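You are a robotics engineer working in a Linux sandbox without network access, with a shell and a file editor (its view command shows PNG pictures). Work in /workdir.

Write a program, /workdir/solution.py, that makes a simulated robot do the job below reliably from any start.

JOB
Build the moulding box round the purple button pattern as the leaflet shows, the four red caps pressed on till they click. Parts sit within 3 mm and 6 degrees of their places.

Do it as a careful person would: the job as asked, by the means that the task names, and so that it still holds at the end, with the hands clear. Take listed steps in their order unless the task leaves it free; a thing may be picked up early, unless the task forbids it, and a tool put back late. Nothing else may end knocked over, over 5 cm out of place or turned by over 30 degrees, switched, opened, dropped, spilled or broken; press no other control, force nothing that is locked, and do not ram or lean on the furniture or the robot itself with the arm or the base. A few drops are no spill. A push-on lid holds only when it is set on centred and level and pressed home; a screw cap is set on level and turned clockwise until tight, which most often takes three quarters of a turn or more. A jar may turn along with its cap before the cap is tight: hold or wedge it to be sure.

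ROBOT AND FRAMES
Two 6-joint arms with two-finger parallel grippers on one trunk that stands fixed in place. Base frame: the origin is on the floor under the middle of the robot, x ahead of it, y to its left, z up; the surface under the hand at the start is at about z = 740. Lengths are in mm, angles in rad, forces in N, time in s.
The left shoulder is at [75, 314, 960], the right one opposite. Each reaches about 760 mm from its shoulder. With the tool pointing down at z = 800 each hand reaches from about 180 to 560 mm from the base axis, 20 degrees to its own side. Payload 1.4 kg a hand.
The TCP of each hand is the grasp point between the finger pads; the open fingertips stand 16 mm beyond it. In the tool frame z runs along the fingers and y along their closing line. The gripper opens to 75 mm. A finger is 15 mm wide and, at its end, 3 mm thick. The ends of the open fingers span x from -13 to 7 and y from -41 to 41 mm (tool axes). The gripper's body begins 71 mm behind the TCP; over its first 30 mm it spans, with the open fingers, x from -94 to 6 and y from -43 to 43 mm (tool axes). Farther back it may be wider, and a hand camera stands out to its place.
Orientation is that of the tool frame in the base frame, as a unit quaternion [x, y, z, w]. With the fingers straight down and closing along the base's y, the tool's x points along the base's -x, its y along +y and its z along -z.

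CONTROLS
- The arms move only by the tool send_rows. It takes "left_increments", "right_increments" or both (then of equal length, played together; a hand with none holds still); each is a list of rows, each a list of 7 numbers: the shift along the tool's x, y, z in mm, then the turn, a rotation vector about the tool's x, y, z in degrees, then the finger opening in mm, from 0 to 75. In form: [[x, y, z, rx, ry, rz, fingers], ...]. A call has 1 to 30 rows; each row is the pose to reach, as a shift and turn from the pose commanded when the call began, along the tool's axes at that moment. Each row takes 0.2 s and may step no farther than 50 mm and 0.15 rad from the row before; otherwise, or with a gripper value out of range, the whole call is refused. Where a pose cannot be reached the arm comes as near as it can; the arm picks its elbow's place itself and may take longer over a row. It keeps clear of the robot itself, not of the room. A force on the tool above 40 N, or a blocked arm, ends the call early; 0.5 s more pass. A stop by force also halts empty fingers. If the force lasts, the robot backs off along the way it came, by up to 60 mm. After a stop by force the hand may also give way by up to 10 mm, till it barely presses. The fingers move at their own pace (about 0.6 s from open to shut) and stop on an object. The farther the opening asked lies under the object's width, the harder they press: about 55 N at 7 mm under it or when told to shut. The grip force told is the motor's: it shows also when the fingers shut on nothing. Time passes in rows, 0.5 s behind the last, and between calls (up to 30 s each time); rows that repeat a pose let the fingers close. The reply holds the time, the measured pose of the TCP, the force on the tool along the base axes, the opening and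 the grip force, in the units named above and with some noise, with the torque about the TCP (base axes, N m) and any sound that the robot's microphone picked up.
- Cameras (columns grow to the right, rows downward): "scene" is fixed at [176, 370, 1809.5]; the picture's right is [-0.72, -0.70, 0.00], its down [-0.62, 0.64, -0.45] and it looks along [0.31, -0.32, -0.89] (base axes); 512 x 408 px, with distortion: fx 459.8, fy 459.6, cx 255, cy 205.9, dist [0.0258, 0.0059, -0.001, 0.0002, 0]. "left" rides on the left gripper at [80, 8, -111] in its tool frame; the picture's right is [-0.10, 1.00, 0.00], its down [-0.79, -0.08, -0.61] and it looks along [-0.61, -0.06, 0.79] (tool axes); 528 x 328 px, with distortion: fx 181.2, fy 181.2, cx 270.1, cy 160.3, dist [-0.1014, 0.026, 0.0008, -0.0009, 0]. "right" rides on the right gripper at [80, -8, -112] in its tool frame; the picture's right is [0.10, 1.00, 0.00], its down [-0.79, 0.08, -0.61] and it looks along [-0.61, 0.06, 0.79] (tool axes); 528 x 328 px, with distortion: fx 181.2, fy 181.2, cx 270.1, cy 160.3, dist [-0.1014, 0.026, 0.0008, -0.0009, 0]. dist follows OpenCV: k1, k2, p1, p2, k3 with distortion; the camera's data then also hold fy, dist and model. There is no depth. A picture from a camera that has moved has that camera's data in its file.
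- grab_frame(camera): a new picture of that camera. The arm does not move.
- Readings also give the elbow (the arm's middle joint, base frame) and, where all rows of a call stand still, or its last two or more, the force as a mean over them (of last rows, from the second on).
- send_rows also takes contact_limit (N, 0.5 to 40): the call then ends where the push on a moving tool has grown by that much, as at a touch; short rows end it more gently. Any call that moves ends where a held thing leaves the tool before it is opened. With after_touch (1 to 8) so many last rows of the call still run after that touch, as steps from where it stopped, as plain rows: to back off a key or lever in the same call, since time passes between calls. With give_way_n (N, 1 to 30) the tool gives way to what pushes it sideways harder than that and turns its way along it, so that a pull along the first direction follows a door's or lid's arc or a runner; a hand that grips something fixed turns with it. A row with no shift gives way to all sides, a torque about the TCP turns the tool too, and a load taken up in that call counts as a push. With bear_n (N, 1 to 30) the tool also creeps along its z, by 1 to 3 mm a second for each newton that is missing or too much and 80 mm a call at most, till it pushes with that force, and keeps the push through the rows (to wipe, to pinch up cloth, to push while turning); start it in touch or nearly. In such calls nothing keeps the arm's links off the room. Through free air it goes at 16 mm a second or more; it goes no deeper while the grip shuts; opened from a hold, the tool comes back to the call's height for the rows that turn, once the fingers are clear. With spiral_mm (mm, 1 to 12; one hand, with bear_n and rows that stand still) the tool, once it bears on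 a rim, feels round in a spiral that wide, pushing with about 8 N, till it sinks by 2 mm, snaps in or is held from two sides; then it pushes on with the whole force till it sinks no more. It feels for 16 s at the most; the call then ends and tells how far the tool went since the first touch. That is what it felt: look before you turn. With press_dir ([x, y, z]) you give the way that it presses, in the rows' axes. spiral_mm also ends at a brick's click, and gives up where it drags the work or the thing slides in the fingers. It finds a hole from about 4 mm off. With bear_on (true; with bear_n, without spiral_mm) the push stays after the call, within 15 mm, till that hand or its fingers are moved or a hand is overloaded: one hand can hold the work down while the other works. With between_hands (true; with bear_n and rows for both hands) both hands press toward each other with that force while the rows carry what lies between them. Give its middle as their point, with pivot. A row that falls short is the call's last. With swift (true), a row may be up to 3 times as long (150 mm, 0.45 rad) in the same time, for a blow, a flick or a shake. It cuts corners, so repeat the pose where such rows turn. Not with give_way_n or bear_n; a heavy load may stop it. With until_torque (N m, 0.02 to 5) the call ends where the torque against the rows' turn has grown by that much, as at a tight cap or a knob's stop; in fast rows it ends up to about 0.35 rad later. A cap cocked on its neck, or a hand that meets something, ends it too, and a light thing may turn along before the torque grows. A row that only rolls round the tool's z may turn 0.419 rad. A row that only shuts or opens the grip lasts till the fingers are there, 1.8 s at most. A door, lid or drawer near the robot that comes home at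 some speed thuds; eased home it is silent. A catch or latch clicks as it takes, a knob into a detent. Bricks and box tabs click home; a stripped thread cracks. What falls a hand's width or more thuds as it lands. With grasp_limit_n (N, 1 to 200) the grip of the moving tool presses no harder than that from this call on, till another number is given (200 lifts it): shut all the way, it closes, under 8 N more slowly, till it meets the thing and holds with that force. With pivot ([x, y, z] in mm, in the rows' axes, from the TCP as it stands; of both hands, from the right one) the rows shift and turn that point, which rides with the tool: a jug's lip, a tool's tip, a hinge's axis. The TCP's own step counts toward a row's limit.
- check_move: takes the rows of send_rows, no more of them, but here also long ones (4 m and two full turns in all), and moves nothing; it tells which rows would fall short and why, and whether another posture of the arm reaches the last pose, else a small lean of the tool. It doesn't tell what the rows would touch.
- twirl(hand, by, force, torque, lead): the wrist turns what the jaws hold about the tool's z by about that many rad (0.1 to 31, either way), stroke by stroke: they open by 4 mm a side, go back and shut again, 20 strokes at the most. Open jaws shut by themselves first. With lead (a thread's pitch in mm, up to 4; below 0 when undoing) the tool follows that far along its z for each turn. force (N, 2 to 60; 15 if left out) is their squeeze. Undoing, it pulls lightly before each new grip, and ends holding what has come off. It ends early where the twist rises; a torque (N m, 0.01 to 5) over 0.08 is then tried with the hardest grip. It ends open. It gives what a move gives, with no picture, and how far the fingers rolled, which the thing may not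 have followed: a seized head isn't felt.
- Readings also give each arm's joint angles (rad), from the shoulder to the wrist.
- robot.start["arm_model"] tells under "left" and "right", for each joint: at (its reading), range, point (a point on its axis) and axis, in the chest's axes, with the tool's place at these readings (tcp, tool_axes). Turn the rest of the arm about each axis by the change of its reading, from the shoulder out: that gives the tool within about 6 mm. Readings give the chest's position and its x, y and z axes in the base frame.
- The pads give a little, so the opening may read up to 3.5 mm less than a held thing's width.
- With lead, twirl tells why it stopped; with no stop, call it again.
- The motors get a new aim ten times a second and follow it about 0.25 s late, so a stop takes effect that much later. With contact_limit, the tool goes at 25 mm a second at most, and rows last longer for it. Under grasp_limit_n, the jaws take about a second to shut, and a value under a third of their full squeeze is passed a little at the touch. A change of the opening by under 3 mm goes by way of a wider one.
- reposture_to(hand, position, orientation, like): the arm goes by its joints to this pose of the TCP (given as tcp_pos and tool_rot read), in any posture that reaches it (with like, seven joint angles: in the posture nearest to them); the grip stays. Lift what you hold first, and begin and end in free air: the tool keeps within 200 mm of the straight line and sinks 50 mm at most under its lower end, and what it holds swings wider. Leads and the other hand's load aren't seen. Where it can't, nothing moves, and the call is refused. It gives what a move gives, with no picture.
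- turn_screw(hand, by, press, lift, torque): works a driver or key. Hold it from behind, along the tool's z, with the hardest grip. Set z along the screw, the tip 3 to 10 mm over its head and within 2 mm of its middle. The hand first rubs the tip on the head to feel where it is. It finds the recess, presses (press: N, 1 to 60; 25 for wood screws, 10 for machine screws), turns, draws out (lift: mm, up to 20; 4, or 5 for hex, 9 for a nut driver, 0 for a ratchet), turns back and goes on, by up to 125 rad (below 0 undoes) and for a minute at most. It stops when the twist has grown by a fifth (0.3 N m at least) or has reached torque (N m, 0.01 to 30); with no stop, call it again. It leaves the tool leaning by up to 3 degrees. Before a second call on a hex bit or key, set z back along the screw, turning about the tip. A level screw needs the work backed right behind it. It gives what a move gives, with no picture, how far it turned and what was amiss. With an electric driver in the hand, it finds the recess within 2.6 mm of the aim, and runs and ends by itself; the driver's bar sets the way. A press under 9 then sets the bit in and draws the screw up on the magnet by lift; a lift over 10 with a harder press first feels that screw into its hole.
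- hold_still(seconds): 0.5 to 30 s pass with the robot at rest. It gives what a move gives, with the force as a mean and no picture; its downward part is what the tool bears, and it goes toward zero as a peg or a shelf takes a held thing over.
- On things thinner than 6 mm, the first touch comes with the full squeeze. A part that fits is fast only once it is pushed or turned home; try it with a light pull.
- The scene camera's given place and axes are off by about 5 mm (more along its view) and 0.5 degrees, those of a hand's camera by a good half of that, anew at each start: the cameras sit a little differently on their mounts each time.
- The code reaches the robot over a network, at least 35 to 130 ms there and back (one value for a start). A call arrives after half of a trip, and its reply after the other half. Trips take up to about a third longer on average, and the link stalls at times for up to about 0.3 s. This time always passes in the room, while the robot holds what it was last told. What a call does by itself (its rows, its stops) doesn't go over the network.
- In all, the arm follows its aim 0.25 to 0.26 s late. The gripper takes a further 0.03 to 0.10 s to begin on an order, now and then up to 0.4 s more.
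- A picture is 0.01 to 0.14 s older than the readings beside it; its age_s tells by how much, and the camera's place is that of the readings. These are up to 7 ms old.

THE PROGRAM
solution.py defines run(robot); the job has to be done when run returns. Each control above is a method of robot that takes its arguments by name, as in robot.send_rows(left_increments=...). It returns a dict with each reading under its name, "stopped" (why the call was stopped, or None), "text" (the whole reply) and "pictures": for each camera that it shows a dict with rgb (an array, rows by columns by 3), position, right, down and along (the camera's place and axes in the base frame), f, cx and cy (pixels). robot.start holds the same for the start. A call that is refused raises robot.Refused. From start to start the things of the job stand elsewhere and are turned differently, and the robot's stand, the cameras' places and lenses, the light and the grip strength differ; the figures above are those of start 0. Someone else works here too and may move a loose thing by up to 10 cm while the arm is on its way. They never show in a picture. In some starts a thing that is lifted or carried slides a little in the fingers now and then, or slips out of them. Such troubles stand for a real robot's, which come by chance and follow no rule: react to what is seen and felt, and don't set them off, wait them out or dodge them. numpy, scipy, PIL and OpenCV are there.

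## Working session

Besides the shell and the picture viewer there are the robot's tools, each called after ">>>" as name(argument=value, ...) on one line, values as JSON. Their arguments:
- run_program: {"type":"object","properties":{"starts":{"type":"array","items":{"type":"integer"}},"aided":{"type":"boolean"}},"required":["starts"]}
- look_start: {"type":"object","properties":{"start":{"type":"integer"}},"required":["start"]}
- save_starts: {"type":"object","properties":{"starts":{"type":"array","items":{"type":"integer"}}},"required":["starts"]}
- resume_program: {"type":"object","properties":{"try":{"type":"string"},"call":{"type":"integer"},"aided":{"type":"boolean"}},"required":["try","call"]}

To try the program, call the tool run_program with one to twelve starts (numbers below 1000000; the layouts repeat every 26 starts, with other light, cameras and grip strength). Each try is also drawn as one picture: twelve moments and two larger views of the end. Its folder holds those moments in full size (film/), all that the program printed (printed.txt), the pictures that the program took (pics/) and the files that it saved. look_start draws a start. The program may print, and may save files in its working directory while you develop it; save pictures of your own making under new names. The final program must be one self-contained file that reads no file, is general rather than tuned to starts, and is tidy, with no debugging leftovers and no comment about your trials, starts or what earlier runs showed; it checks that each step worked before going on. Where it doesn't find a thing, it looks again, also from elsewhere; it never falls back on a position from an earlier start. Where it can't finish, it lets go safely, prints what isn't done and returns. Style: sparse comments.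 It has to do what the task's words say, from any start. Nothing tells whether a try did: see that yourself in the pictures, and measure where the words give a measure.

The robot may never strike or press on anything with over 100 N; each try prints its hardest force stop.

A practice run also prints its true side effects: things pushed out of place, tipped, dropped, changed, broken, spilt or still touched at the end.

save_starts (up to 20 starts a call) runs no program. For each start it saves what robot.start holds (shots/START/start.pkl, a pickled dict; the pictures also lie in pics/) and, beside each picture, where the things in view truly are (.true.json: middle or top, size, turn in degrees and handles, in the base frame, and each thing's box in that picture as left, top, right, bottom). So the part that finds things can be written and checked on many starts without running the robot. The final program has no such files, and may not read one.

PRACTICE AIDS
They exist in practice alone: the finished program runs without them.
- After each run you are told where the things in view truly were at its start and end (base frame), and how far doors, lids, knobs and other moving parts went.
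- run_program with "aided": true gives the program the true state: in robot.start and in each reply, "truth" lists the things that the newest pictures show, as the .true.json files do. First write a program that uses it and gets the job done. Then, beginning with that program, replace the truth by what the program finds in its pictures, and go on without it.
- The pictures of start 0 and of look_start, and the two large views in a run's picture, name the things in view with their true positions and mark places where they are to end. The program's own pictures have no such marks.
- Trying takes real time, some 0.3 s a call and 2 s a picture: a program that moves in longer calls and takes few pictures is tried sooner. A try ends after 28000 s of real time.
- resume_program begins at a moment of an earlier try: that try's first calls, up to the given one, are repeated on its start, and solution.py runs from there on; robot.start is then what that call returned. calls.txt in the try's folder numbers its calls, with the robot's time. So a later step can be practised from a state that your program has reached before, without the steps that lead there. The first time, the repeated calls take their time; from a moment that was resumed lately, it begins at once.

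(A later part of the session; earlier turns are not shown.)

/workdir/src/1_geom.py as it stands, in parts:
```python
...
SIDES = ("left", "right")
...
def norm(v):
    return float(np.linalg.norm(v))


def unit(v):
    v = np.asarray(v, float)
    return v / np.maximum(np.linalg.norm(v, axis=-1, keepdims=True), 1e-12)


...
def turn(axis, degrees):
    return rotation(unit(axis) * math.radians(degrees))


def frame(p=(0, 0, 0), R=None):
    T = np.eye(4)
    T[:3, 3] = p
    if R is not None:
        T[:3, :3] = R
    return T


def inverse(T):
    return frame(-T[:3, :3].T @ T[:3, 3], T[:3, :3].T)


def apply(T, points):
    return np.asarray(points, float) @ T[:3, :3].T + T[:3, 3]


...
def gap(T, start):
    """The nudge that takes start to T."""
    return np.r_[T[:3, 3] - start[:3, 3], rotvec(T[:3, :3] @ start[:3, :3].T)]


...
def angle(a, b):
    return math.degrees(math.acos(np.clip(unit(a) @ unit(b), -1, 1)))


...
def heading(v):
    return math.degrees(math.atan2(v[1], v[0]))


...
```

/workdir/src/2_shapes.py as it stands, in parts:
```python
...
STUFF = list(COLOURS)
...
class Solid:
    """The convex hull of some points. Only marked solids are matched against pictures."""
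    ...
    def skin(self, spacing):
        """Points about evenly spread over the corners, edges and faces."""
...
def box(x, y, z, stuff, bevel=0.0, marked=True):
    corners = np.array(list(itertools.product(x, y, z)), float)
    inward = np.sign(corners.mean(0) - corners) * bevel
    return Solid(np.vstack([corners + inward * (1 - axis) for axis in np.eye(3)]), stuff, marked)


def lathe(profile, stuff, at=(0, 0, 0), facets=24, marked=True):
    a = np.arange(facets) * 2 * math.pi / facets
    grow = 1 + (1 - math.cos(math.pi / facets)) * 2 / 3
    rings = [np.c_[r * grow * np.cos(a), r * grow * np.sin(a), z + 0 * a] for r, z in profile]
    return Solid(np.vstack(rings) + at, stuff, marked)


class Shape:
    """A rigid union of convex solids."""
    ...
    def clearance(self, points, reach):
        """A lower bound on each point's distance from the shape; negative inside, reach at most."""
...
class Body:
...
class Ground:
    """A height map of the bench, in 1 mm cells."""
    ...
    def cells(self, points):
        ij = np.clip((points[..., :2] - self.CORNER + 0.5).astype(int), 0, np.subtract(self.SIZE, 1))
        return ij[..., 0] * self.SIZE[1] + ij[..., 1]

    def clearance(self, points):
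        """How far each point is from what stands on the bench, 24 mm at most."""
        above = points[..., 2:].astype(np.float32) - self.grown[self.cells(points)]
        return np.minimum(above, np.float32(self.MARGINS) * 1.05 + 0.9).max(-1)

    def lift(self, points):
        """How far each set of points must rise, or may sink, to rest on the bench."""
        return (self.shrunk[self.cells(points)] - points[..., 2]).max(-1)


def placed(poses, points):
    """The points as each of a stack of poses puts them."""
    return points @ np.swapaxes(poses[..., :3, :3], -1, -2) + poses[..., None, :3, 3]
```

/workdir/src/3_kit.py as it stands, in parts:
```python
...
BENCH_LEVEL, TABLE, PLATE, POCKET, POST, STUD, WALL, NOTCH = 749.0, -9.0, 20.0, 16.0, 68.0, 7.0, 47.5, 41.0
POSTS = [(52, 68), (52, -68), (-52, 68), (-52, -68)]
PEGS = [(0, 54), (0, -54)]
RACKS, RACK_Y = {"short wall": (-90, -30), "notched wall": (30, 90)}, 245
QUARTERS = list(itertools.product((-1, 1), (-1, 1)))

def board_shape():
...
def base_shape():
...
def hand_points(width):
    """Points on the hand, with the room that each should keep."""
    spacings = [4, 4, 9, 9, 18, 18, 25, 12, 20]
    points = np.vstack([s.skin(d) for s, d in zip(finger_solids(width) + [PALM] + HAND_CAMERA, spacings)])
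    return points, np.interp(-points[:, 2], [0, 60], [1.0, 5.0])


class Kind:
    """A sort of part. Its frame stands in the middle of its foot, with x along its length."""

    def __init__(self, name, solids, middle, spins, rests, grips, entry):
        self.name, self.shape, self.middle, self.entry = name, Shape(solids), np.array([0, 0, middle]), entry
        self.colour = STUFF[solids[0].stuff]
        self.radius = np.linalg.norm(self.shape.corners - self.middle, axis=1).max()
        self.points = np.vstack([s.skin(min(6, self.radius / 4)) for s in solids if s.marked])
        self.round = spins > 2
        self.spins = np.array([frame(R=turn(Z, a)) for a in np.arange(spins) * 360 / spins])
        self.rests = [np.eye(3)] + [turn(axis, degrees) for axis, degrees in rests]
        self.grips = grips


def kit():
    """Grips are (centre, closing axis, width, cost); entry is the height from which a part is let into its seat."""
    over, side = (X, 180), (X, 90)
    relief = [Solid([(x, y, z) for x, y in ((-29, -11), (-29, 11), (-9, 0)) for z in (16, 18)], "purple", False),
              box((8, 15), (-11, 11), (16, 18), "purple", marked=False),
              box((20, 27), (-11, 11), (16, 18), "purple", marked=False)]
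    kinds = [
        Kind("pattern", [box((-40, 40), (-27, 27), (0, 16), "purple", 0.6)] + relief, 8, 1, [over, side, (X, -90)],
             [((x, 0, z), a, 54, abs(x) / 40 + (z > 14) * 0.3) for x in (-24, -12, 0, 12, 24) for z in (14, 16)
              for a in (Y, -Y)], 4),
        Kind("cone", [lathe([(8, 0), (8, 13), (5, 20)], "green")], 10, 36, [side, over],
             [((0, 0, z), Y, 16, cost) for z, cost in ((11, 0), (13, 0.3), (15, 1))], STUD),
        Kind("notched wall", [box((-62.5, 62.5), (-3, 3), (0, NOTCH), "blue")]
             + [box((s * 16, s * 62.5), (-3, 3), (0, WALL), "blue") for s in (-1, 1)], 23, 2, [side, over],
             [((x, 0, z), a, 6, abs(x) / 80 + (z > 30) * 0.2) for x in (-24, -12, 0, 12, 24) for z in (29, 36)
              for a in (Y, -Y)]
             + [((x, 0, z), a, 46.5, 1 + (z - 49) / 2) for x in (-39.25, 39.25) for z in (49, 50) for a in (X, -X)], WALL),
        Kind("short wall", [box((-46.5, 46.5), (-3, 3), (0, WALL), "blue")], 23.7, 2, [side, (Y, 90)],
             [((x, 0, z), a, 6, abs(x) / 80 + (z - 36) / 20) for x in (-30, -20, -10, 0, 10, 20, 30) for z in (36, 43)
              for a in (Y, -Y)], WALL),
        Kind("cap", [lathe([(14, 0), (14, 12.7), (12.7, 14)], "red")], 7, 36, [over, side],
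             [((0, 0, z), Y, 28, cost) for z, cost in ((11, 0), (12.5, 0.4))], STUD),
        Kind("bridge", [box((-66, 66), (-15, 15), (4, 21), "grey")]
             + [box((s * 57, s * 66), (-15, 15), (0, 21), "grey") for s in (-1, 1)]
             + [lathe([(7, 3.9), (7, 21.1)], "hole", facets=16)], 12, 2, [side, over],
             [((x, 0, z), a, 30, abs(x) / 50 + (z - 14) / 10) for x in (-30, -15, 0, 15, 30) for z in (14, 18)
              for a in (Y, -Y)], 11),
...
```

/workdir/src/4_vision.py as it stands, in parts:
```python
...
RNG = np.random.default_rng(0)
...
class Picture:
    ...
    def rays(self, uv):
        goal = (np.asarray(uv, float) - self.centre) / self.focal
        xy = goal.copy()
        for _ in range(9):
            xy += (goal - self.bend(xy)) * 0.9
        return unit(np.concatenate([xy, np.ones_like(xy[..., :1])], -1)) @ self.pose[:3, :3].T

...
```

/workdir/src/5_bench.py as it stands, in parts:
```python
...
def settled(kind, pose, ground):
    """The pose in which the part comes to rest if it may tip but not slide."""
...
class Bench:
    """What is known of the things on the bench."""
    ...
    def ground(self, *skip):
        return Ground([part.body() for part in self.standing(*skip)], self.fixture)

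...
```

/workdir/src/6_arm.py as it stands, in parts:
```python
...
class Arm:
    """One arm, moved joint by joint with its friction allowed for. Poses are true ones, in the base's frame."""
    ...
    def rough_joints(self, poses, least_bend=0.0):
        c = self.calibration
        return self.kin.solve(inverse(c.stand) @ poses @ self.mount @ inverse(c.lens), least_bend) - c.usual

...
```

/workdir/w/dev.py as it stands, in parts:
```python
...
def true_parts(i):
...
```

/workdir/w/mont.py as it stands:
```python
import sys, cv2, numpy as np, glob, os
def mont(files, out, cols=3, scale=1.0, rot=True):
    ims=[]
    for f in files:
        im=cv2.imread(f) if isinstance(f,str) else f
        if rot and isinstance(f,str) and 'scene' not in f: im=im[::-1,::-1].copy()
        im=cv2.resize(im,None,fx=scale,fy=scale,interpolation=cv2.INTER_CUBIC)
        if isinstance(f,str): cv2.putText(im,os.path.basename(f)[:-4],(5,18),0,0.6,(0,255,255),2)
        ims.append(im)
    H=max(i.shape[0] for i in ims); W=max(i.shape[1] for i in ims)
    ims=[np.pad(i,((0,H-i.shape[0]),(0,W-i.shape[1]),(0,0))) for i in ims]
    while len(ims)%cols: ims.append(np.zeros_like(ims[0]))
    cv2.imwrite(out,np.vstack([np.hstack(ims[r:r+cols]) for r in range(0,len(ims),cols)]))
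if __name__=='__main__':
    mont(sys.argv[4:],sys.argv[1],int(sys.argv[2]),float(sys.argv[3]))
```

View /workdir/start0/pics/000_scene.png

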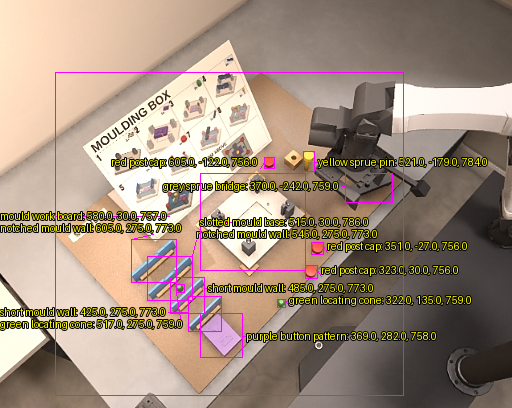

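```bash
cd /workdir && python3 - <<'EOF'
import re
s=open('src/3_kit.py').read()
a=s.index('class Kind:')
s=s[:a]+'''class Kind:
    """A sort of part. Its frame stands in the middle of its foot, with x along its length.

    grips: (centre, closing axis, width, cost). rock: how far (degrees) the jaws may be aslant when they take it.
    entry: the height from which it is let into its seat. lets: (height, roll, pitch, cost) at which it may be let go.
    """

    def __init__(self, name, solids, middle, spins, rests, grips, rock, entry, lets):
        self.name, self.shape, self.middle = name, Shape(solids), np.array([0, 0, middle])
        self.grips, self.rock, self.entry = grips, rock, entry
        self.colour = STUFF[solids[0].stuff]
        self.radius = np.linalg.norm(self.shape.corners - self.middle, axis=1).max()
        self.points = np.vstack([s.skin(min(6, self.radius / 4)) for s in solids if s.marked])
        self.round = spins > 2
        self.spins = np.array([frame(R=turn(Z, a)) for a in np.arange(spins) * 360 / spins])
        self.rests = [np.eye(3)] + [turn(axis, degrees) for axis, degrees in rests]
        self.lets = np.unique(np.vstack([np.array([(0, 0, 0, 0)] + lets) * [1, s, s, 1] for s in (-1, 1)]), axis=0)

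    @functools.cached_property
    def grasps(self):
        """Tool poses in the part's frame, with the width and the cost of each."""
        rows = []
        for (centre, axis, width, cost), lean in itertools.product(self.grips, range(-180, 180, 6)):
            for y in (axis, -axis):
                z = -Z if y[2] == 0 else Y
                pose = frame(centre, turn(y, lean) @ np.array([np.cross(y, z), y, z]).T) @ frame(-PINCH)
                points, room = hand_points(round(width + 6))
                if (self.shape.clearance(apply(pose, points), 8) > room).all():
                    rows.append((pose, width, cost))
        return tuple(map(np.array, zip(*rows)))


def kit():
    over, side = (X, 180), (X, 90)
    relief = [Solid([(x, y, z) for x, y in ((-29, -11), (-29, 11), (-9, 0)) for z in (16, 18)], "purple", False),
              box((8, 15), (-11, 11), (16, 18), "purple", marked=False),
              box((20, 27), (-11, 11), (16, 18), "purple", marked=False)]
    wall_lets = [(8, 0, 0, 0.6), (16, 0, 0, 1), (16, 2, 0, 1.6), (30, 3.5, 0, 3), (38, 7, 0, 5)]
    pitches = [(0, 0, 5, 1), (0, 0, 10, 3)]
    kinds = [
        Kind("pattern", [box((-40, 40), (-27, 27), (0, 16), "purple", 0.6)] + relief, 8, 1, [over, side, (X, -90)],
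             [((x, 0, z), Y, 54, abs(x) / 30 + (z > 14) * 0.3) for x in (-24, -12, 0, 12, 24) for z in (14, 16)],
             10, 4, [(0, 4, 0, 0.7), (0, 8, 0, 2), (0, 12, 0, 4)]),
        Kind("cone", [lathe([(8, 0), (8, 13), (5, 20)], "green")], 10, 36, [side, over],
             [((0, 0, z), Y, 16, cost) for z, cost in ((8, 0.5), (11, 0), (13, 0.3), (15, 1))], 12, STUD, pitches),
        Kind("notched wall", [box((-62.5, 62.5), (-3, 3), (0, NOTCH), "blue")]
             + [box((s * 16, s * 62.5), (-3, 3), (0, WALL), "blue") for s in (-1, 1)], 23, 2, [side, over],
             [((x, 0, z), Y, 6, abs(x) / 40 + (z > 30) * 0.2) for x in (-24, -12, 0, 12, 24) for z in (29, 36)]
             + [((x, 0, z), X, 46.5, 1 + (z - 49) / 2) for x in (-39.25, 39.25) for z in (49, 50)], 18, WALL, wall_lets),
        Kind("short wall", [box((-46.5, 46.5), (-3, 3), (0, WALL), "blue")], 23.7, 2, [side, (Y, 90)],
             [((x, 0, z), Y, 6, abs(x) / 40 + (z - 36) / 20) for x in (-30, -20, -10, 0, 10, 20, 30) for z in (36, 43)],
             18, WALL, wall_lets),
        Kind("cap", [lathe([(14, 0), (14, 12.7), (12.7, 14)], "red")], 7, 36, [over, side],
             [((0, 0, z), Y, 28, cost) for z, cost in ((3, 1), (7, 0.6), (11, 0), (12.5, 0.4))], 12, STUD, pitches),
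        Kind("bridge", [box((-66, 66), (-15, 15), (4, 21), "grey")]
             + [box((s * 57, s * 66), (-15, 15), (0, 21), "grey") for s in (-1, 1)]
             + [lathe([(7, 3.9), (7, 21.1)], "hole", facets=16)], 12, 2, [side, over],
             [((x, 0, z), Y, 30, abs(x) / 30 + (z - 14) / 10) for x in (-30, -15, 0, 15, 30) for z in (14, 18)],
             24, 11, [(0, 5, 0, 1), (0, 10, 0, 3)]),
        Kind("pin", [lathe([(5, 0), (6, 2), (6, 50)], "yellow", facets=16),
                     lathe([(6, 48), (13, 59), (13, 71)], "yellow")], 52, 36, [side, over],
             [((0, 0, z), Y, 26, cost) for z, cost in ((66, 0), (68, 0.3))], 12, 45, [(10, 0, 0, 0.5), (20, 0, 0, 1)]),
    ]
    return {kind.name: kind for kind in kinds}


BOARD, BASE, KINDS = board_shape(), base_shape(), kit()
'''
s=s.replace("QUARTERS = ","PINCH = np.array([0, 0, 9.0])\nQUARTERS = ")
open('src/3_kit.py','w').write(s)
s=open('src/4_vision.py').read()
s=s.replace("goal = (np.asarray(uv, float) - self.centre) / self.focal","goal = np.clip((np.asarray(uv, float) - self.centre) / self.focal, -1.8, 1.8)")
open('src/4_vision.py','w').write(s)
EOF
cat > src/8_plan.py <<'EOF'


# ---------------------------------------------------------------- planning

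def rocked(tools, pivots, rolls, pitches, rises=0):
    """Each tool pose turned across and about its closing line in each of several ways: ways x poses."""
    closing = tools[..., :3, 1]
    vectors = np.multiply.outer(np.radians(rolls), unit(np.cross(Z, closing)))
    vectors = vectors + np.multiply.outer(np.radians(pitches), closing)
    motions = np.zeros(vectors.shape[:-1] + (4, 4))
    R = Rotation.from_rotvec(vectors.reshape(-1, 3)).as_matrix().reshape(vectors.shape + (3,))
    motions[..., :3, :3], motions[..., 3, 3] = R, 1
    motions[..., :3, 3] = pivots - (R @ pivots[..., None])[..., 0]
    motions[..., 2, 3] += np.reshape(rises, (-1,) + (1,) * (closing.ndim - 1))
    return motions @ tools


def reach_cost(arm, tools, rise, leniency=0.0):
    """What speaks against these tool poses and those just above them; infinite out of reach."""
    cost = np.full(tools.shape[:-2], np.inf)
    usable = (tools[..., 2, 2] < -0.3) & (np.abs(tools[..., 2, 1]) < 0.45)
    low = tools[usable]
    high = low.copy()
    high[:, 2, 3] += np.broadcast_to(rise, usable.shape)[usable]
    slack = np.minimum(arm.kin.slack(arm.rough_joints(low)), arm.kin.slack(arm.rough_joints(high)) + 0.02) + leniency
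    facing_robot = (low[:, :3, 0] @ arm.calibration.stand[:3, 0]).clip(0)
    cost[usable] = np.where(slack > 0.08, (np.maximum(0.22 - slack, 0) / 0.07) ** 2, np.inf) \
        + 3 * (1 + low[:, 2, 2]) + 0.5 * facing_robot
    return cost


def room_cost(arm, tools, width, ground, leniency=0.0):
    points, needed = hand_points(round(width))
    points = placed(tools, points)
    room = (ground.clearance(points) - needed).min(-1) + leniency
    near_robot = (apply(inverse(arm.calibration.stand), points)[..., 0] < 130) & (points[..., 2] < 50)
    return np.where((room > 0) & ~near_robot.any(-1), 2.5 * np.exp(-np.abs(room) / 1.5), np.inf)


def cheapest(arm, tools, cost, widths, ground, leniency=0.0):
    """Of several tool poses for each grasp (ways x grasps), the best one that has room, and its cost."""
    tools, cost = tools.reshape(-1, len(widths), 4, 4), cost.reshape(-1, len(widths))
    finite = np.isfinite(cost)
    tried = finite & (cost.argsort(0).argsort(0) < 1500 // max(finite.any(0).sum(), 1) + 3)
    total = np.full(cost.shape, np.inf)
    for width in np.unique(widths):
        some = tried & (widths == width)
        total[some] = cost[some] + room_cost(arm, tools[some], width, ground, leniency)
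    return tools[total.argmin(0), np.arange(len(widths))], total.min(0)


def takings(arm, part, ground):
    """For each grasp, the tool pose that takes the part where it lies, and the cost."""
    kind = part.kind
    grasps, widths, costs = kind.grasps
    tools = (part.pose @ kind.spins[:None if kind.round else 1])[:, None] @ grasps
    rolls = np.zeros(1) if kind.round else np.linspace(-kind.rock, kind.rock, 9)
    tools = rocked(tools, tools[..., :3, :3] @ PINCH + tools[..., :3, 3], rolls, 0 * rolls)
    aslant = (rolls[:, None, None] / kind.rock) ** 2 * 3 + np.abs(rolls[:, None, None]) / 8 + 4 * tools[..., 2, 1] ** 2
    return cheapest(arm, tools, reach_cost(arm, tools, 25) + aslant + costs, widths + 7, ground)


def seatings(arm, kind, seat, grasps, widths, ground, leniency=0.0):
    """For each grasp, the tool pose at which the part is let go in its seat, and the cost."""
    rises, rolls, pitches, costs = kind.lets.T
    half = np.abs(kind.points[:, 1]).max()
    tools = rocked((seat @ kind.spins)[:, None] @ grasps, seat[:3, 3], rolls, pitches,
                   rises + half * np.sin(np.radians(np.hypot(rolls, pitches))))
    cost = reach_cost(arm, tools, (kind.entry + 5 - rises)[:, None, None], leniency / 30)
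    return cheapest(arm, tools, 1.5 * cost + costs[:, None, None], widths + 4, ground, leniency)


def set_downs(kind, ground):
    """Resting poses in the open where a part can wait, with their costs."""
    flat, options = Ground([Body(Shape([box((-99, 99), (-99, 99), (TABLE, 0), "board")]))]), []
    spots = np.array(list(itertools.product(range(-170, 101, 15), range(-340, 341, 15), [0])))
    around = np.array([turn(Z, a) @ X * r for a in range(0, 360, 12) for r in np.linspace(0, kind.radius + 12, 9)])
    level = ground.height.ravel()[ground.cells(spots[:, None] + around)]
    wide = ground.height.ravel()[ground.cells(spots[:, None] + around * (1 + 35 / kind.radius))]
    crowding, chosen = (wide > 10).mean(1), []
    for i in np.argsort(crowding + RNG.random(len(spots)) / 50):
        if np.abs(level[i]).max() < 0.5 and all(norm(spots[i] - spots[k]) > 55 for k in chosen):
            chosen.append(i)
    for rest, cost in [(np.eye(3), 2 if "wall" in kind.name else 0), (turn(X, 90), 2)][:1 + kind.round]:
        pose = settled(kind, frame(R=rest) @ frame(-kind.middle), flat)
        yaws = range(0, 360, 15)
        options += [(frame(spots[i], turn(Z, a)) @ pose, cost + 6 * crowding[i]) for i in chosen[:22] for a in yaws]
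    if "wall" in kind.name:
        for x, y in itertools.product(sum(RACKS.values(), ()), range(RACK_Y - 60, RACK_Y + 61, 15)):
            pose = frame((x, y, 0), turn(Z, 90))
            if ground.lift(apply(pose, kind.points)) < 0.5:
                options.append((pose, abs(y - RACK_Y) / 60))
    return tuple(map(np.array, zip(*options))) if options else (np.zeros((0, 4, 4)), np.zeros(0))


class Route:
    """The cheapest way to bring a part to its seat, with set-downs for a new grasp or the other arm if need be.

    With no seat, any set-down that keeps clear of the given points will do.
    """

    HOP = 6.0

    def __init__(self, arms, part, ground, seat=None, keep_clear=None):
        self.arms, self.part, self.kind, self.ground, self.seat = arms, part, part.kind, ground, seat
        self.keep_clear = keep_clear
        grasps, widths, _ = self.kind.grasps
        self.direct = np.array([np.full(len(widths), np.inf) if seat is None
                                else seatings(arm, self.kind, seat, grasps, widths, ground)[1] for arm in arms])

    @functools.cached_property
    def stops(self):
        """Set-down poses, the cost of going on from each, and that for each arm and grasp by way of them."""
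        kind, (grasps, widths, grip_costs) = self.kind, self.kind.grasps
        poses, base = set_downs(kind, self.ground)
        floors = {}
        for up in np.unique(poses[:, 2].round(3), axis=0):
            heights = [(apply(g, hand_points(round(w + 7))[0]) @ up[:3] + up[3] - hand_points(round(w + 7))[1]).min()
                       for g, w in zip(grasps, widths)]
            floors[tuple(up)] = np.where(np.array(heights) > 0.3, 2.5 * np.exp(-np.abs(heights) / 1.5), np.inf)
        table = np.full((len(self.arms), len(poses), len(grasps)), np.inf)
        for up, floor in floors.items():
            rows, columns = np.flatnonzero((poses[:, 2].round(3) == up).all(1)), np.flatnonzero(np.isfinite(floor))
            for k, arm in enumerate(self.arms):
                table[k][np.ix_(rows, columns)] = reach_cost(arm, poses[rows, None] @ grasps[columns], 25) + floor[columns]
        if self.seat is None:
            onward = base + [0 if kind.shape.clearance(apply(inverse(p), self.keep_clear), 9).min() > 8 else np.inf
                             for p in poses]
            return poses, onward, (table + onward[:, None]).min(1, initial=np.inf)
        onward, holding = base + np.inf, self.direct
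        for _ in range(3):
            onward = (table + (holding + grip_costs)[:, None]).min((0, 2))
            if kind.round:
                for up in floors:
                    rows = np.flatnonzero((poses[:, 2].round(3) == up).all(1))
                    onward[rows] = onward[rows].reshape(-1, 24).min(1).repeat(24) if up[2] > 0.9 else onward[rows]
            onward = onward + base + self.HOP
            holding = np.minimum(self.direct, (table + onward[:, None]).min(1, initial=np.inf))
        return poses, onward, holding

    def first_grasp(self, ground=None):
        """(cost, arm, tool pose, grasp index) with which to begin."""
        tools, costs = map(np.array, zip(*[takings(arm, self.part, ground or self.ground) for arm in self.arms]))
        total = costs + self.direct
        if total.min() > costs.min() + self.HOP + 2:
            total = costs + self.stops[2]
        k, grasp = np.unravel_index(total.argmin(), total.shape)
        return total[k, grasp], self.arms[k], tools[k, grasp], grasp

    def release(self, arm, grasp, width):
        """(tool pose, whether that is the seat) for the part as it is held; None if there is no place for it."""
        best = (np.inf, None, False)
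        if self.seat is not None:
            tools, costs = seatings(arm, self.kind, self.seat, grasp[None], np.array([width]), self.ground, 1.0)
            best = (costs[0], tools[0], True)
        if best[0] > self.HOP + 4:
            poses, onward, _ = self.stops
            tools = poses @ grasp
            cost = reach_cost(arm, tools, 25, 0.03) + onward
            some = np.argsort(cost)[:300]
            cost = cost[some] + room_cost(arm, tools[some], width + 7, self.ground, 1.0)
            if len(cost) and cost.min() < best[0] - 2:
                best = (cost.min(), tools[some[cost.argmin()]], False)
        return best[1:] if np.isfinite(best[0]) else None
EOF
cat > w/p1.py <<'EOF'
exec(open('/workdir/w/dev.py').read())
class R: pass
def seats():
    q=turn(Z,90)
    return ([('pattern',frame((0,0,POCKET),turn(Z,-90)))]+[('cone',frame((x,y,PLATE))) for x,y in PEGS]
      +[('notched wall',frame((x,0,PLATE),q)) for x in (52,-52)]+[('short wall',frame((0,y,PLATE))) for y in (-68,68)]
      +[('cap',frame((x,y,POST))) for x,y in POSTS]+[('bridge',frame((0,0,PLATE+NOTCH-4))),('pin',frame((0,0,POCKET+16)))])
def setup(i):
    r=R(); r.start=pickle.load(open(f'/workdir/shots/{i}/start.pkl','rb'))
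    b,ps=true_parts(i); arms=[Arm(r,s) for s in SIDES]
    for a in arms: a.calibration.stand=frame(-b)
    bench=Bench(); bench.parts=ps
    for p in ps:
        if p.tilt>50: p.pose=settled(p.kind,p.pose,bench.ground(p))
    return b,bench,arms
def desc(arm,T):
    q=arm.rough_joints(T); return f"{arm.side[0]} lean {angle(T[:3,2],-Z):.0f} bend {q[2]-.24:.2f} j4 {q[4]-1.57:.2f} j5 {q[5]:.2f}"
if __name__=='__main__':
  for i in map(int,sys.argv[1:]):
    b,bench,arms=setup(i); print('== layout',i,b); t=time.process_time()
    for name,seat in seats():
        c=[p for p in bench.parts if p.kind.name==name and p.seat is None]
        if not c: continue
        rs=[Route(arms,p,bench.ground(p),seat) for p in c]; fs=[r.first_grasp() for r in rs]
        k=int(np.argmin([f[0] for f in fs])); r=rs[k]; p=c[k]; line=f'{name:12s} '
        for hop in range(4):
            cost,arm,T,g=r.first_grasp() if hop else fs[k]
            if not np.isfinite(cost): line+=f'NO ROUTE at {p.middle} take {[takings(a,p,r.ground)[1].min() for a in arms]} seat {r.direct.min(1)}'; break
            G,W,_=p.kind.grasps; out=r.release(arm,G[g],W[g])
            dp=gap(T@inverse(G[g]),p.pose)
            line+=f'[{cost:.1f}] w{W[g]:.0f} {desc(arm,T)} rock {angle((T@inverse(G[g]))[:3,2],p.pose[:3,2]):.0f} -> '
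            if out is None: line+='NO RELEASE'; break
            P=out[0]@inverse(G[g]); line+=desc(arm,out[0])
            if out[1]: line+=f' up {P[2,3]-seat[2,3]:.0f} tilt {angle(P[:3,2],Z):.0f}'; break
            line+=f' PARK {P[:3,3]} {heading(P[:3,0]):.0f}\n             '; p.pose=P
        p.pose=p.seat=seat
        if not np.isfinite(cost) or cost>6 or hop or len(sys.argv)<4: print(line)
    print('cpu',round(time.process_time()-t))
EOF
python3 w/p1.py 0 1
```

```text
== layout 0 [515.  30. 749.]
pattern      [7.6] w54 l lean 6 bend 1.84 j4 0.00 j5 0.04 rock 0 -> l lean 6 bend 1.80 j4 0.11 j5 1.58 PARK [-140.    155.      0.01] -105
             [1.4] w54 l lean 24 bend 1.80 j4 -0.42 j5 -1.58 rock 0 -> l lean 24 bend 0.70 j4 -0.37 j5 -1.05 up 0 tilt 0
cone         [0.4] w16 l lean 0 bend 1.79 j4 0.00 j5 -0.83 rock 0 -> l lean 0 bend 0.76 j4 0.00 j5 1.75 up 0 tilt 0
cone         [2.7] w16 l lean 24 bend 1.49 j4 0.03 j5 0.07 rock 0 -> l lean 24 bend 0.60 j4 -0.24 j5 -0.59 up -0 tilt 0
notched wall [3.1] w6 l lean 48 bend 0.69 j4 -0.82 j5 -1.80 rock 0 -> l lean 48 bend 0.59 j4 -0.78 j5 -1.11 up 0 tilt 0
notched wall [2.2] w6 l lean 11 bend 0.63 j4 0.11 j5 1.57 rock 9 -> l lean 6 bend 0.71 j4 -0.08 j5 -0.94 up 0 tilt 0
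short wall   [1.2] w6 l lean 30 bend 1.61 j4 -0.52 j5 -1.65 rock 0 -> l lean 30 bend 0.69 j4 0.33 j5 0.63 up 0 tilt 0
short wall   [0.2] w6 l lean 12 bend 1.28 j4 -0.21 j5 -1.49 rock 0 -> l lean 12 bend 0.75 j4 0.08 j5 0.40 up -0 tilt 0
cap          [1.6] w28 l lean 24 bend 1.89 j4 -0.10 j5 -0.23 rock 0 -> l lean 24 bend 0.72 j4 0.16 j5 0.37 up 0 tilt 0
cap          [2.0] w28 r lean 30 bend 1.16 j4 0.39 j5 0.78 rock 0 -> r lean 30 bend 0.68 j4 0.25 j5 0.46 up 0 tilt 0
cap          [0.4] w28 l lean 0 bend 0.98 j4 0.00 j5 -0.65 rock 0 -> l lean 0 bend 0.70 j4 0.00 j5 0.42 up 0 tilt 0
cap          [1.8] w28 r lean 24 bend 0.57 j4 0.07 j5 0.15 rock 0 -> r lean 24 bend 1.20 j4 0.24 j5 0.57 up 0 tilt 0
bridge       [1.2] w30 r lean 30 bend 2.09 j4 -0.47 j5 -1.07 rock 0 -> r lean 30 bend 0.71 j4 0.32 j5 0.61 up 0 tilt 0
pin          [1.0] w26 r lean 30 bend 1.39 j4 0.29 j5 0.55 rock 0 -> r lean 30 bend 0.73 j4 0.24 j5 0.44 up 0 tilt 0
cpu 27
== layout 1 [615.  80. 749.]
pattern      [7.2] w54 l lean 36 bend 2.08 j4 0.11 j5 0.16 rock 0 -> l lean 38 bend 0.58 j4 -0.54 j5 -1.24 up 6 tilt 12
cone         [6.9] w16 l lean 30 bend 0.81 j4 0.50 j5 -1.89 rock 0 -> l lean 30 bend 0.42 j4 -0.50 j5 1.86 up 0 tilt 0
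cone         [12.9] w16 r lean 0 bend 1.31 j4 0.00 j5 -0.96 rock 0 -> r lean 0 bend 0.89 j4 0.00 j5 0.74 PARK [-170.   -145.      0.01] -15
             [6.4] w16 l lean 42 bend 1.28 j4 -0.52 j5 -0.70 rock 0 -> l lean 37 bend 0.53 j4 -0.27 j5 -0.38 up 1 tilt 5
notched wall NO ROUTE at [ 30.   245.    23.25] take [np.float64(5.837795696309177), np.float64(inf)] seat [4.24 4.32]
notched wall NO ROUTE at [ 90.   245.    23.25] take [np.float64(inf), np.float64(inf)] seat [1.21 3.2 ]
short wall   [2.6] w6 l lean 42 bend 0.79 j4 -0.71 j5 -1.88 rock 0 -> l lean 42 bend 0.63 j4 0.36 j5 0.43 up -0 tilt 0
short wall   [2.0] w6 l lean 30 bend 0.59 j4 0.53 j5 1.63 rock 4 -> l lean 30 bend 0.76 j4 0.15 j5 0.25 up 0 tilt 0
cap          [3.0] w28 l lean 42 bend 1.11 j4 -0.43 j5 -0.54 rock 0 -> l lean 42 bend 0.71 j4 0.19 j5 0.21 up 0 tilt 0
cap          [4.7] w28 l lean 48 bend 0.95 j4 0.34 j5 0.32 rock 0 -> l lean 48 bend 0.48 j4 -0.07 j5 -0.06 up 0 tilt 0
cap          [4.7] w28 r lean 48 bend 0.74 j4 0.78 j5 1.10 rock 0 -> r lean 48 bend 0.46 j4 0.03 j5 0.02 up 0 tilt 0
cap          [2.5] w28 r lean 30 bend 1.09 j4 0.52 j5 1.69 rock 0 -> r lean 30 bend 0.54 j4 0.02 j5 0.03 up 0 tilt 0
bridge       [5.3] w30 r lean 48 bend 1.27 j4 0.41 j5 0.40 rock 0 -> r lean 48 bend 0.57 j4 0.46 j5 0.57 up 1 tilt 5
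pin          [1.4] w26 l lean 36 bend 1.69 j4 -0.27 j5 -0.39 rock 0 -> l lean 36 bend 0.74 j4 -0.10 j5 -0.13 up 0 tilt 0
cpu 22
```

```bash
cd /workdir && python3 - <<'EOF'
s=open('src/3_kit.py').read()
s=s.replace("[((x, 0, z), X, 46.5, 1 + (z - 49) / 2) for x in (-39.25, 39.25) for z in (49, 50)]","[((x, 0, z), X, 46.5, 1 + (z - 50) / 2) for x in (-39.25, 39.25) for z in (50, 51.5)]")
open('src/3_kit.py','w').write(s)
EOF
(python3 w/p1.py $(seq 0 2 25) > w/o1 2>&1 &  python3 w/p1.py $(seq 1 2 25) > w/o2 2>&1; wait); cat w/o1 w/o2 | grep -v cpu | cut -c1-190
```

```text
== layout 0 [515.  30. 749.]
pattern      [7.6] w54 l lean 6 bend 1.84 j4 0.00 j5 0.04 rock 0 -> l lean 6 bend 1.80 j4 0.11 j5 1.58 PARK [-140.    155.      0.01] -105
             [1.4] w54 l lean 24 bend 1.80 j4 -0.42 j5 -1.58 rock 0 -> l lean 24 bend 0.70 j4 -0.37 j5 -1.05 up 0 tilt 0
== layout 2 [515.  30. 749.]
pattern      [7.8] w54 r lean 12 bend 1.64 j4 0.20 j5 1.94 rock 0 -> r lean 17 bend 0.53 j4 -0.03 j5 -0.91 up 6 tilt 12
== layout 4 [565. -20. 749.]
cone         NO ROUTE at [126. 287.  10.] take [np.float64(inf), np.float64(inf)] seat [5.01 0.65]
== layout 6 [615.  80. 749.]
pattern      [7.2] w54 l lean 36 bend 2.02 j4 -0.01 j5 -0.02 rock 0 -> l lean 38 bend 0.58 j4 -0.54 j5 -1.24 up 6 tilt 12
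cone         [6.0] w16 l lean 30 bend 1.61 j4 -0.51 j5 1.77 rock 0 -> l lean 30 bend 0.41 j4 -0.50 j5 1.86 up 0 tilt 0
cone         [12.8] w16 r lean 0 bend 0.68 j4 0.00 j5 1.27 rock 0 -> r lean 0 bend 1.16 j4 0.00 j5 1.72 PARK [-155.   -160.      0.01] -75
             [6.4] w16 l lean 42 bend 1.24 j4 -0.41 j5 -0.51 rock 0 -> l lean 37 bend 0.53 j4 -0.27 j5 -0.38 up 1 tilt 5
== layout 8 [565. 130. 749.]
== layout 10 [515. 130. 749.]
== layout 12 [565.  80. 749.]
bridge       NO ROUTE at [ 131.   -324.      9.45] take [np.float64(inf), np.float64(inf)] seat [0.23 1.25]
== layout 14 [515. -70. 749.]
== layout 16 [565.  80. 749.]
== layout 18 [615. -70. 749.]
pattern      [13.6] w54 l lean 0 bend 1.12 j4 0.00 j5 0.59 rock 0 -> l lean 0 bend 0.83 j4 0.00 j5 -1.01 PARK [-140.    155.      0.01] -90
             [7.4] w54 r lean 36 bend 0.80 j4 -0.48 j5 -0.81 rock 0 -> r lean 38 bend 0.55 j4 -0.53 j5 -1.22 up 6 tilt 12
cone         NO ROUTE at [-103.  315.   10.] take [np.float64(0.21358743716819834), np.float64(inf)] seat [inf inf]
notched wall [10.7] w46 l lean 60 bend 1.49 j4 0.16 j5 0.09 rock 0 -> l lean 60 bend 0.46 j4 0.52 j5 0.33 up 16 tilt 0
short wall   [7.2] w6 r lean 49 bend 0.49 j4 -0.48 j5 -0.77 rock 14 -> r lean 48 bend 1.29 j4 0.25 j5 0.23 up 0 tilt 0
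bridge       [8.4] w30 r lean 45 bend 0.44 j4 0.49 j5 1.01 rock 18 -> r lean 42 bend 1.01 j4 0.31 j5 0.36 up 0 tilt 0
== layout 20 [515. -20. 749.]
== layout 22 [565. 130. 749.]
cone         NO ROUTE at [ 57. 245.  10.] take [np.float64(inf), np.float64(inf)] seat [0.11  inf]
cone         NO ROUTE at [-140.   -417.     -1.01] take [np.float64(inf), np.float64(2.369902865416418)] seat [1.65 3.15]
== layout 24 [565. -20. 749.]
== layout 1 [615.  80. 749.]
pattern      [7.2] w54 l lean 36 bend 2.08 j4 0.11 j5 0.16 rock 0 -> l lean 38 bend 0.58 j4 -0.54 j5 -1.24 up 6 tilt 12
cone         [6.9] w16 l lean 30 bend 0.81 j4 0.50 j5 -1.89 rock 0 -> l lean 30 bend 0.42 j4 -0.50 j5 1.86 up 0 tilt 0
cone         [12.9] w16 r lean 0 bend 1.31 j4 0.00 j5 -0.96 rock 0 -> r lean 0 bend 0.80 j4 0.00 j5 1.35 PARK [-170.    -85.      0.01] -45
             [6.4] w16 l lean 42 bend 1.56 j4 -0.48 j5 -0.61 rock 0 -> l lean 37 bend 0.53 j4 -0.27 j5 -0.38 up 1 tilt 5
== layout 3 [515. -70. 749.]
== layout 5 [565. -20. 749.]
== layout 7 [515.  30. 749.]
== layout 9 [565. -20. 749.]
bridge       [14.1] w30 r lean 18 bend 0.51 j4 -0.04 j5 -1.69 rock 18 -> r lean 0 bend 1.30 j4 0.00 j5 1.47 PARK [ -80.   -280.      0.01] 90
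             [1.2] w30 r lean 30 bend 1.26 j4 -0.52 j5 -1.70 rock 0 -> r lean 30 bend 0.61 j4 0.27 j5 0.49 up 0 tilt 0
== layout 11 [465. -20. 749.]
== layout 13 [515. -70. 749.]
== layout 15 [465.  30. 749.]
== layout 17 [565.  80. 749.]
cone         [11.3] w16 l lean 30 bend 0.69 j4 -0.35 j5 -0.69 rock 0 -> l lean 30 bend 0.38 j4 -0.42 j5 -0.90 up 0 tilt 0
== layout 19 [565.  80. 749.]
cone         [10.6] w16 l lean 24 bend 1.54 j4 -0.05 j5 -0.11 rock 0 -> l lean 24 bend 0.50 j4 -0.40 j5 -1.29 up 0 tilt 0
bridge       [7.2] w30 r lean 49 bend 0.50 j4 -0.72 j5 -1.15 rock 12 -> r lean 48 bend 0.71 j4 0.55 j5 0.58 up 0 tilt 0
== layout 21 [565.  80. 749.]
== layout 23 [565. -20. 749.]
cone         NO ROUTE at [-60. 239.  10.] take [np.float64(inf), np.float64(inf)] seat [4.98 0.64]
== layout 25 [565. -20. 749.]
bridge       NO ROUTE at [ 138.   -324.      9.45] take [np.float64(inf), np.float64(inf)] seat [0.7  0.44]
```

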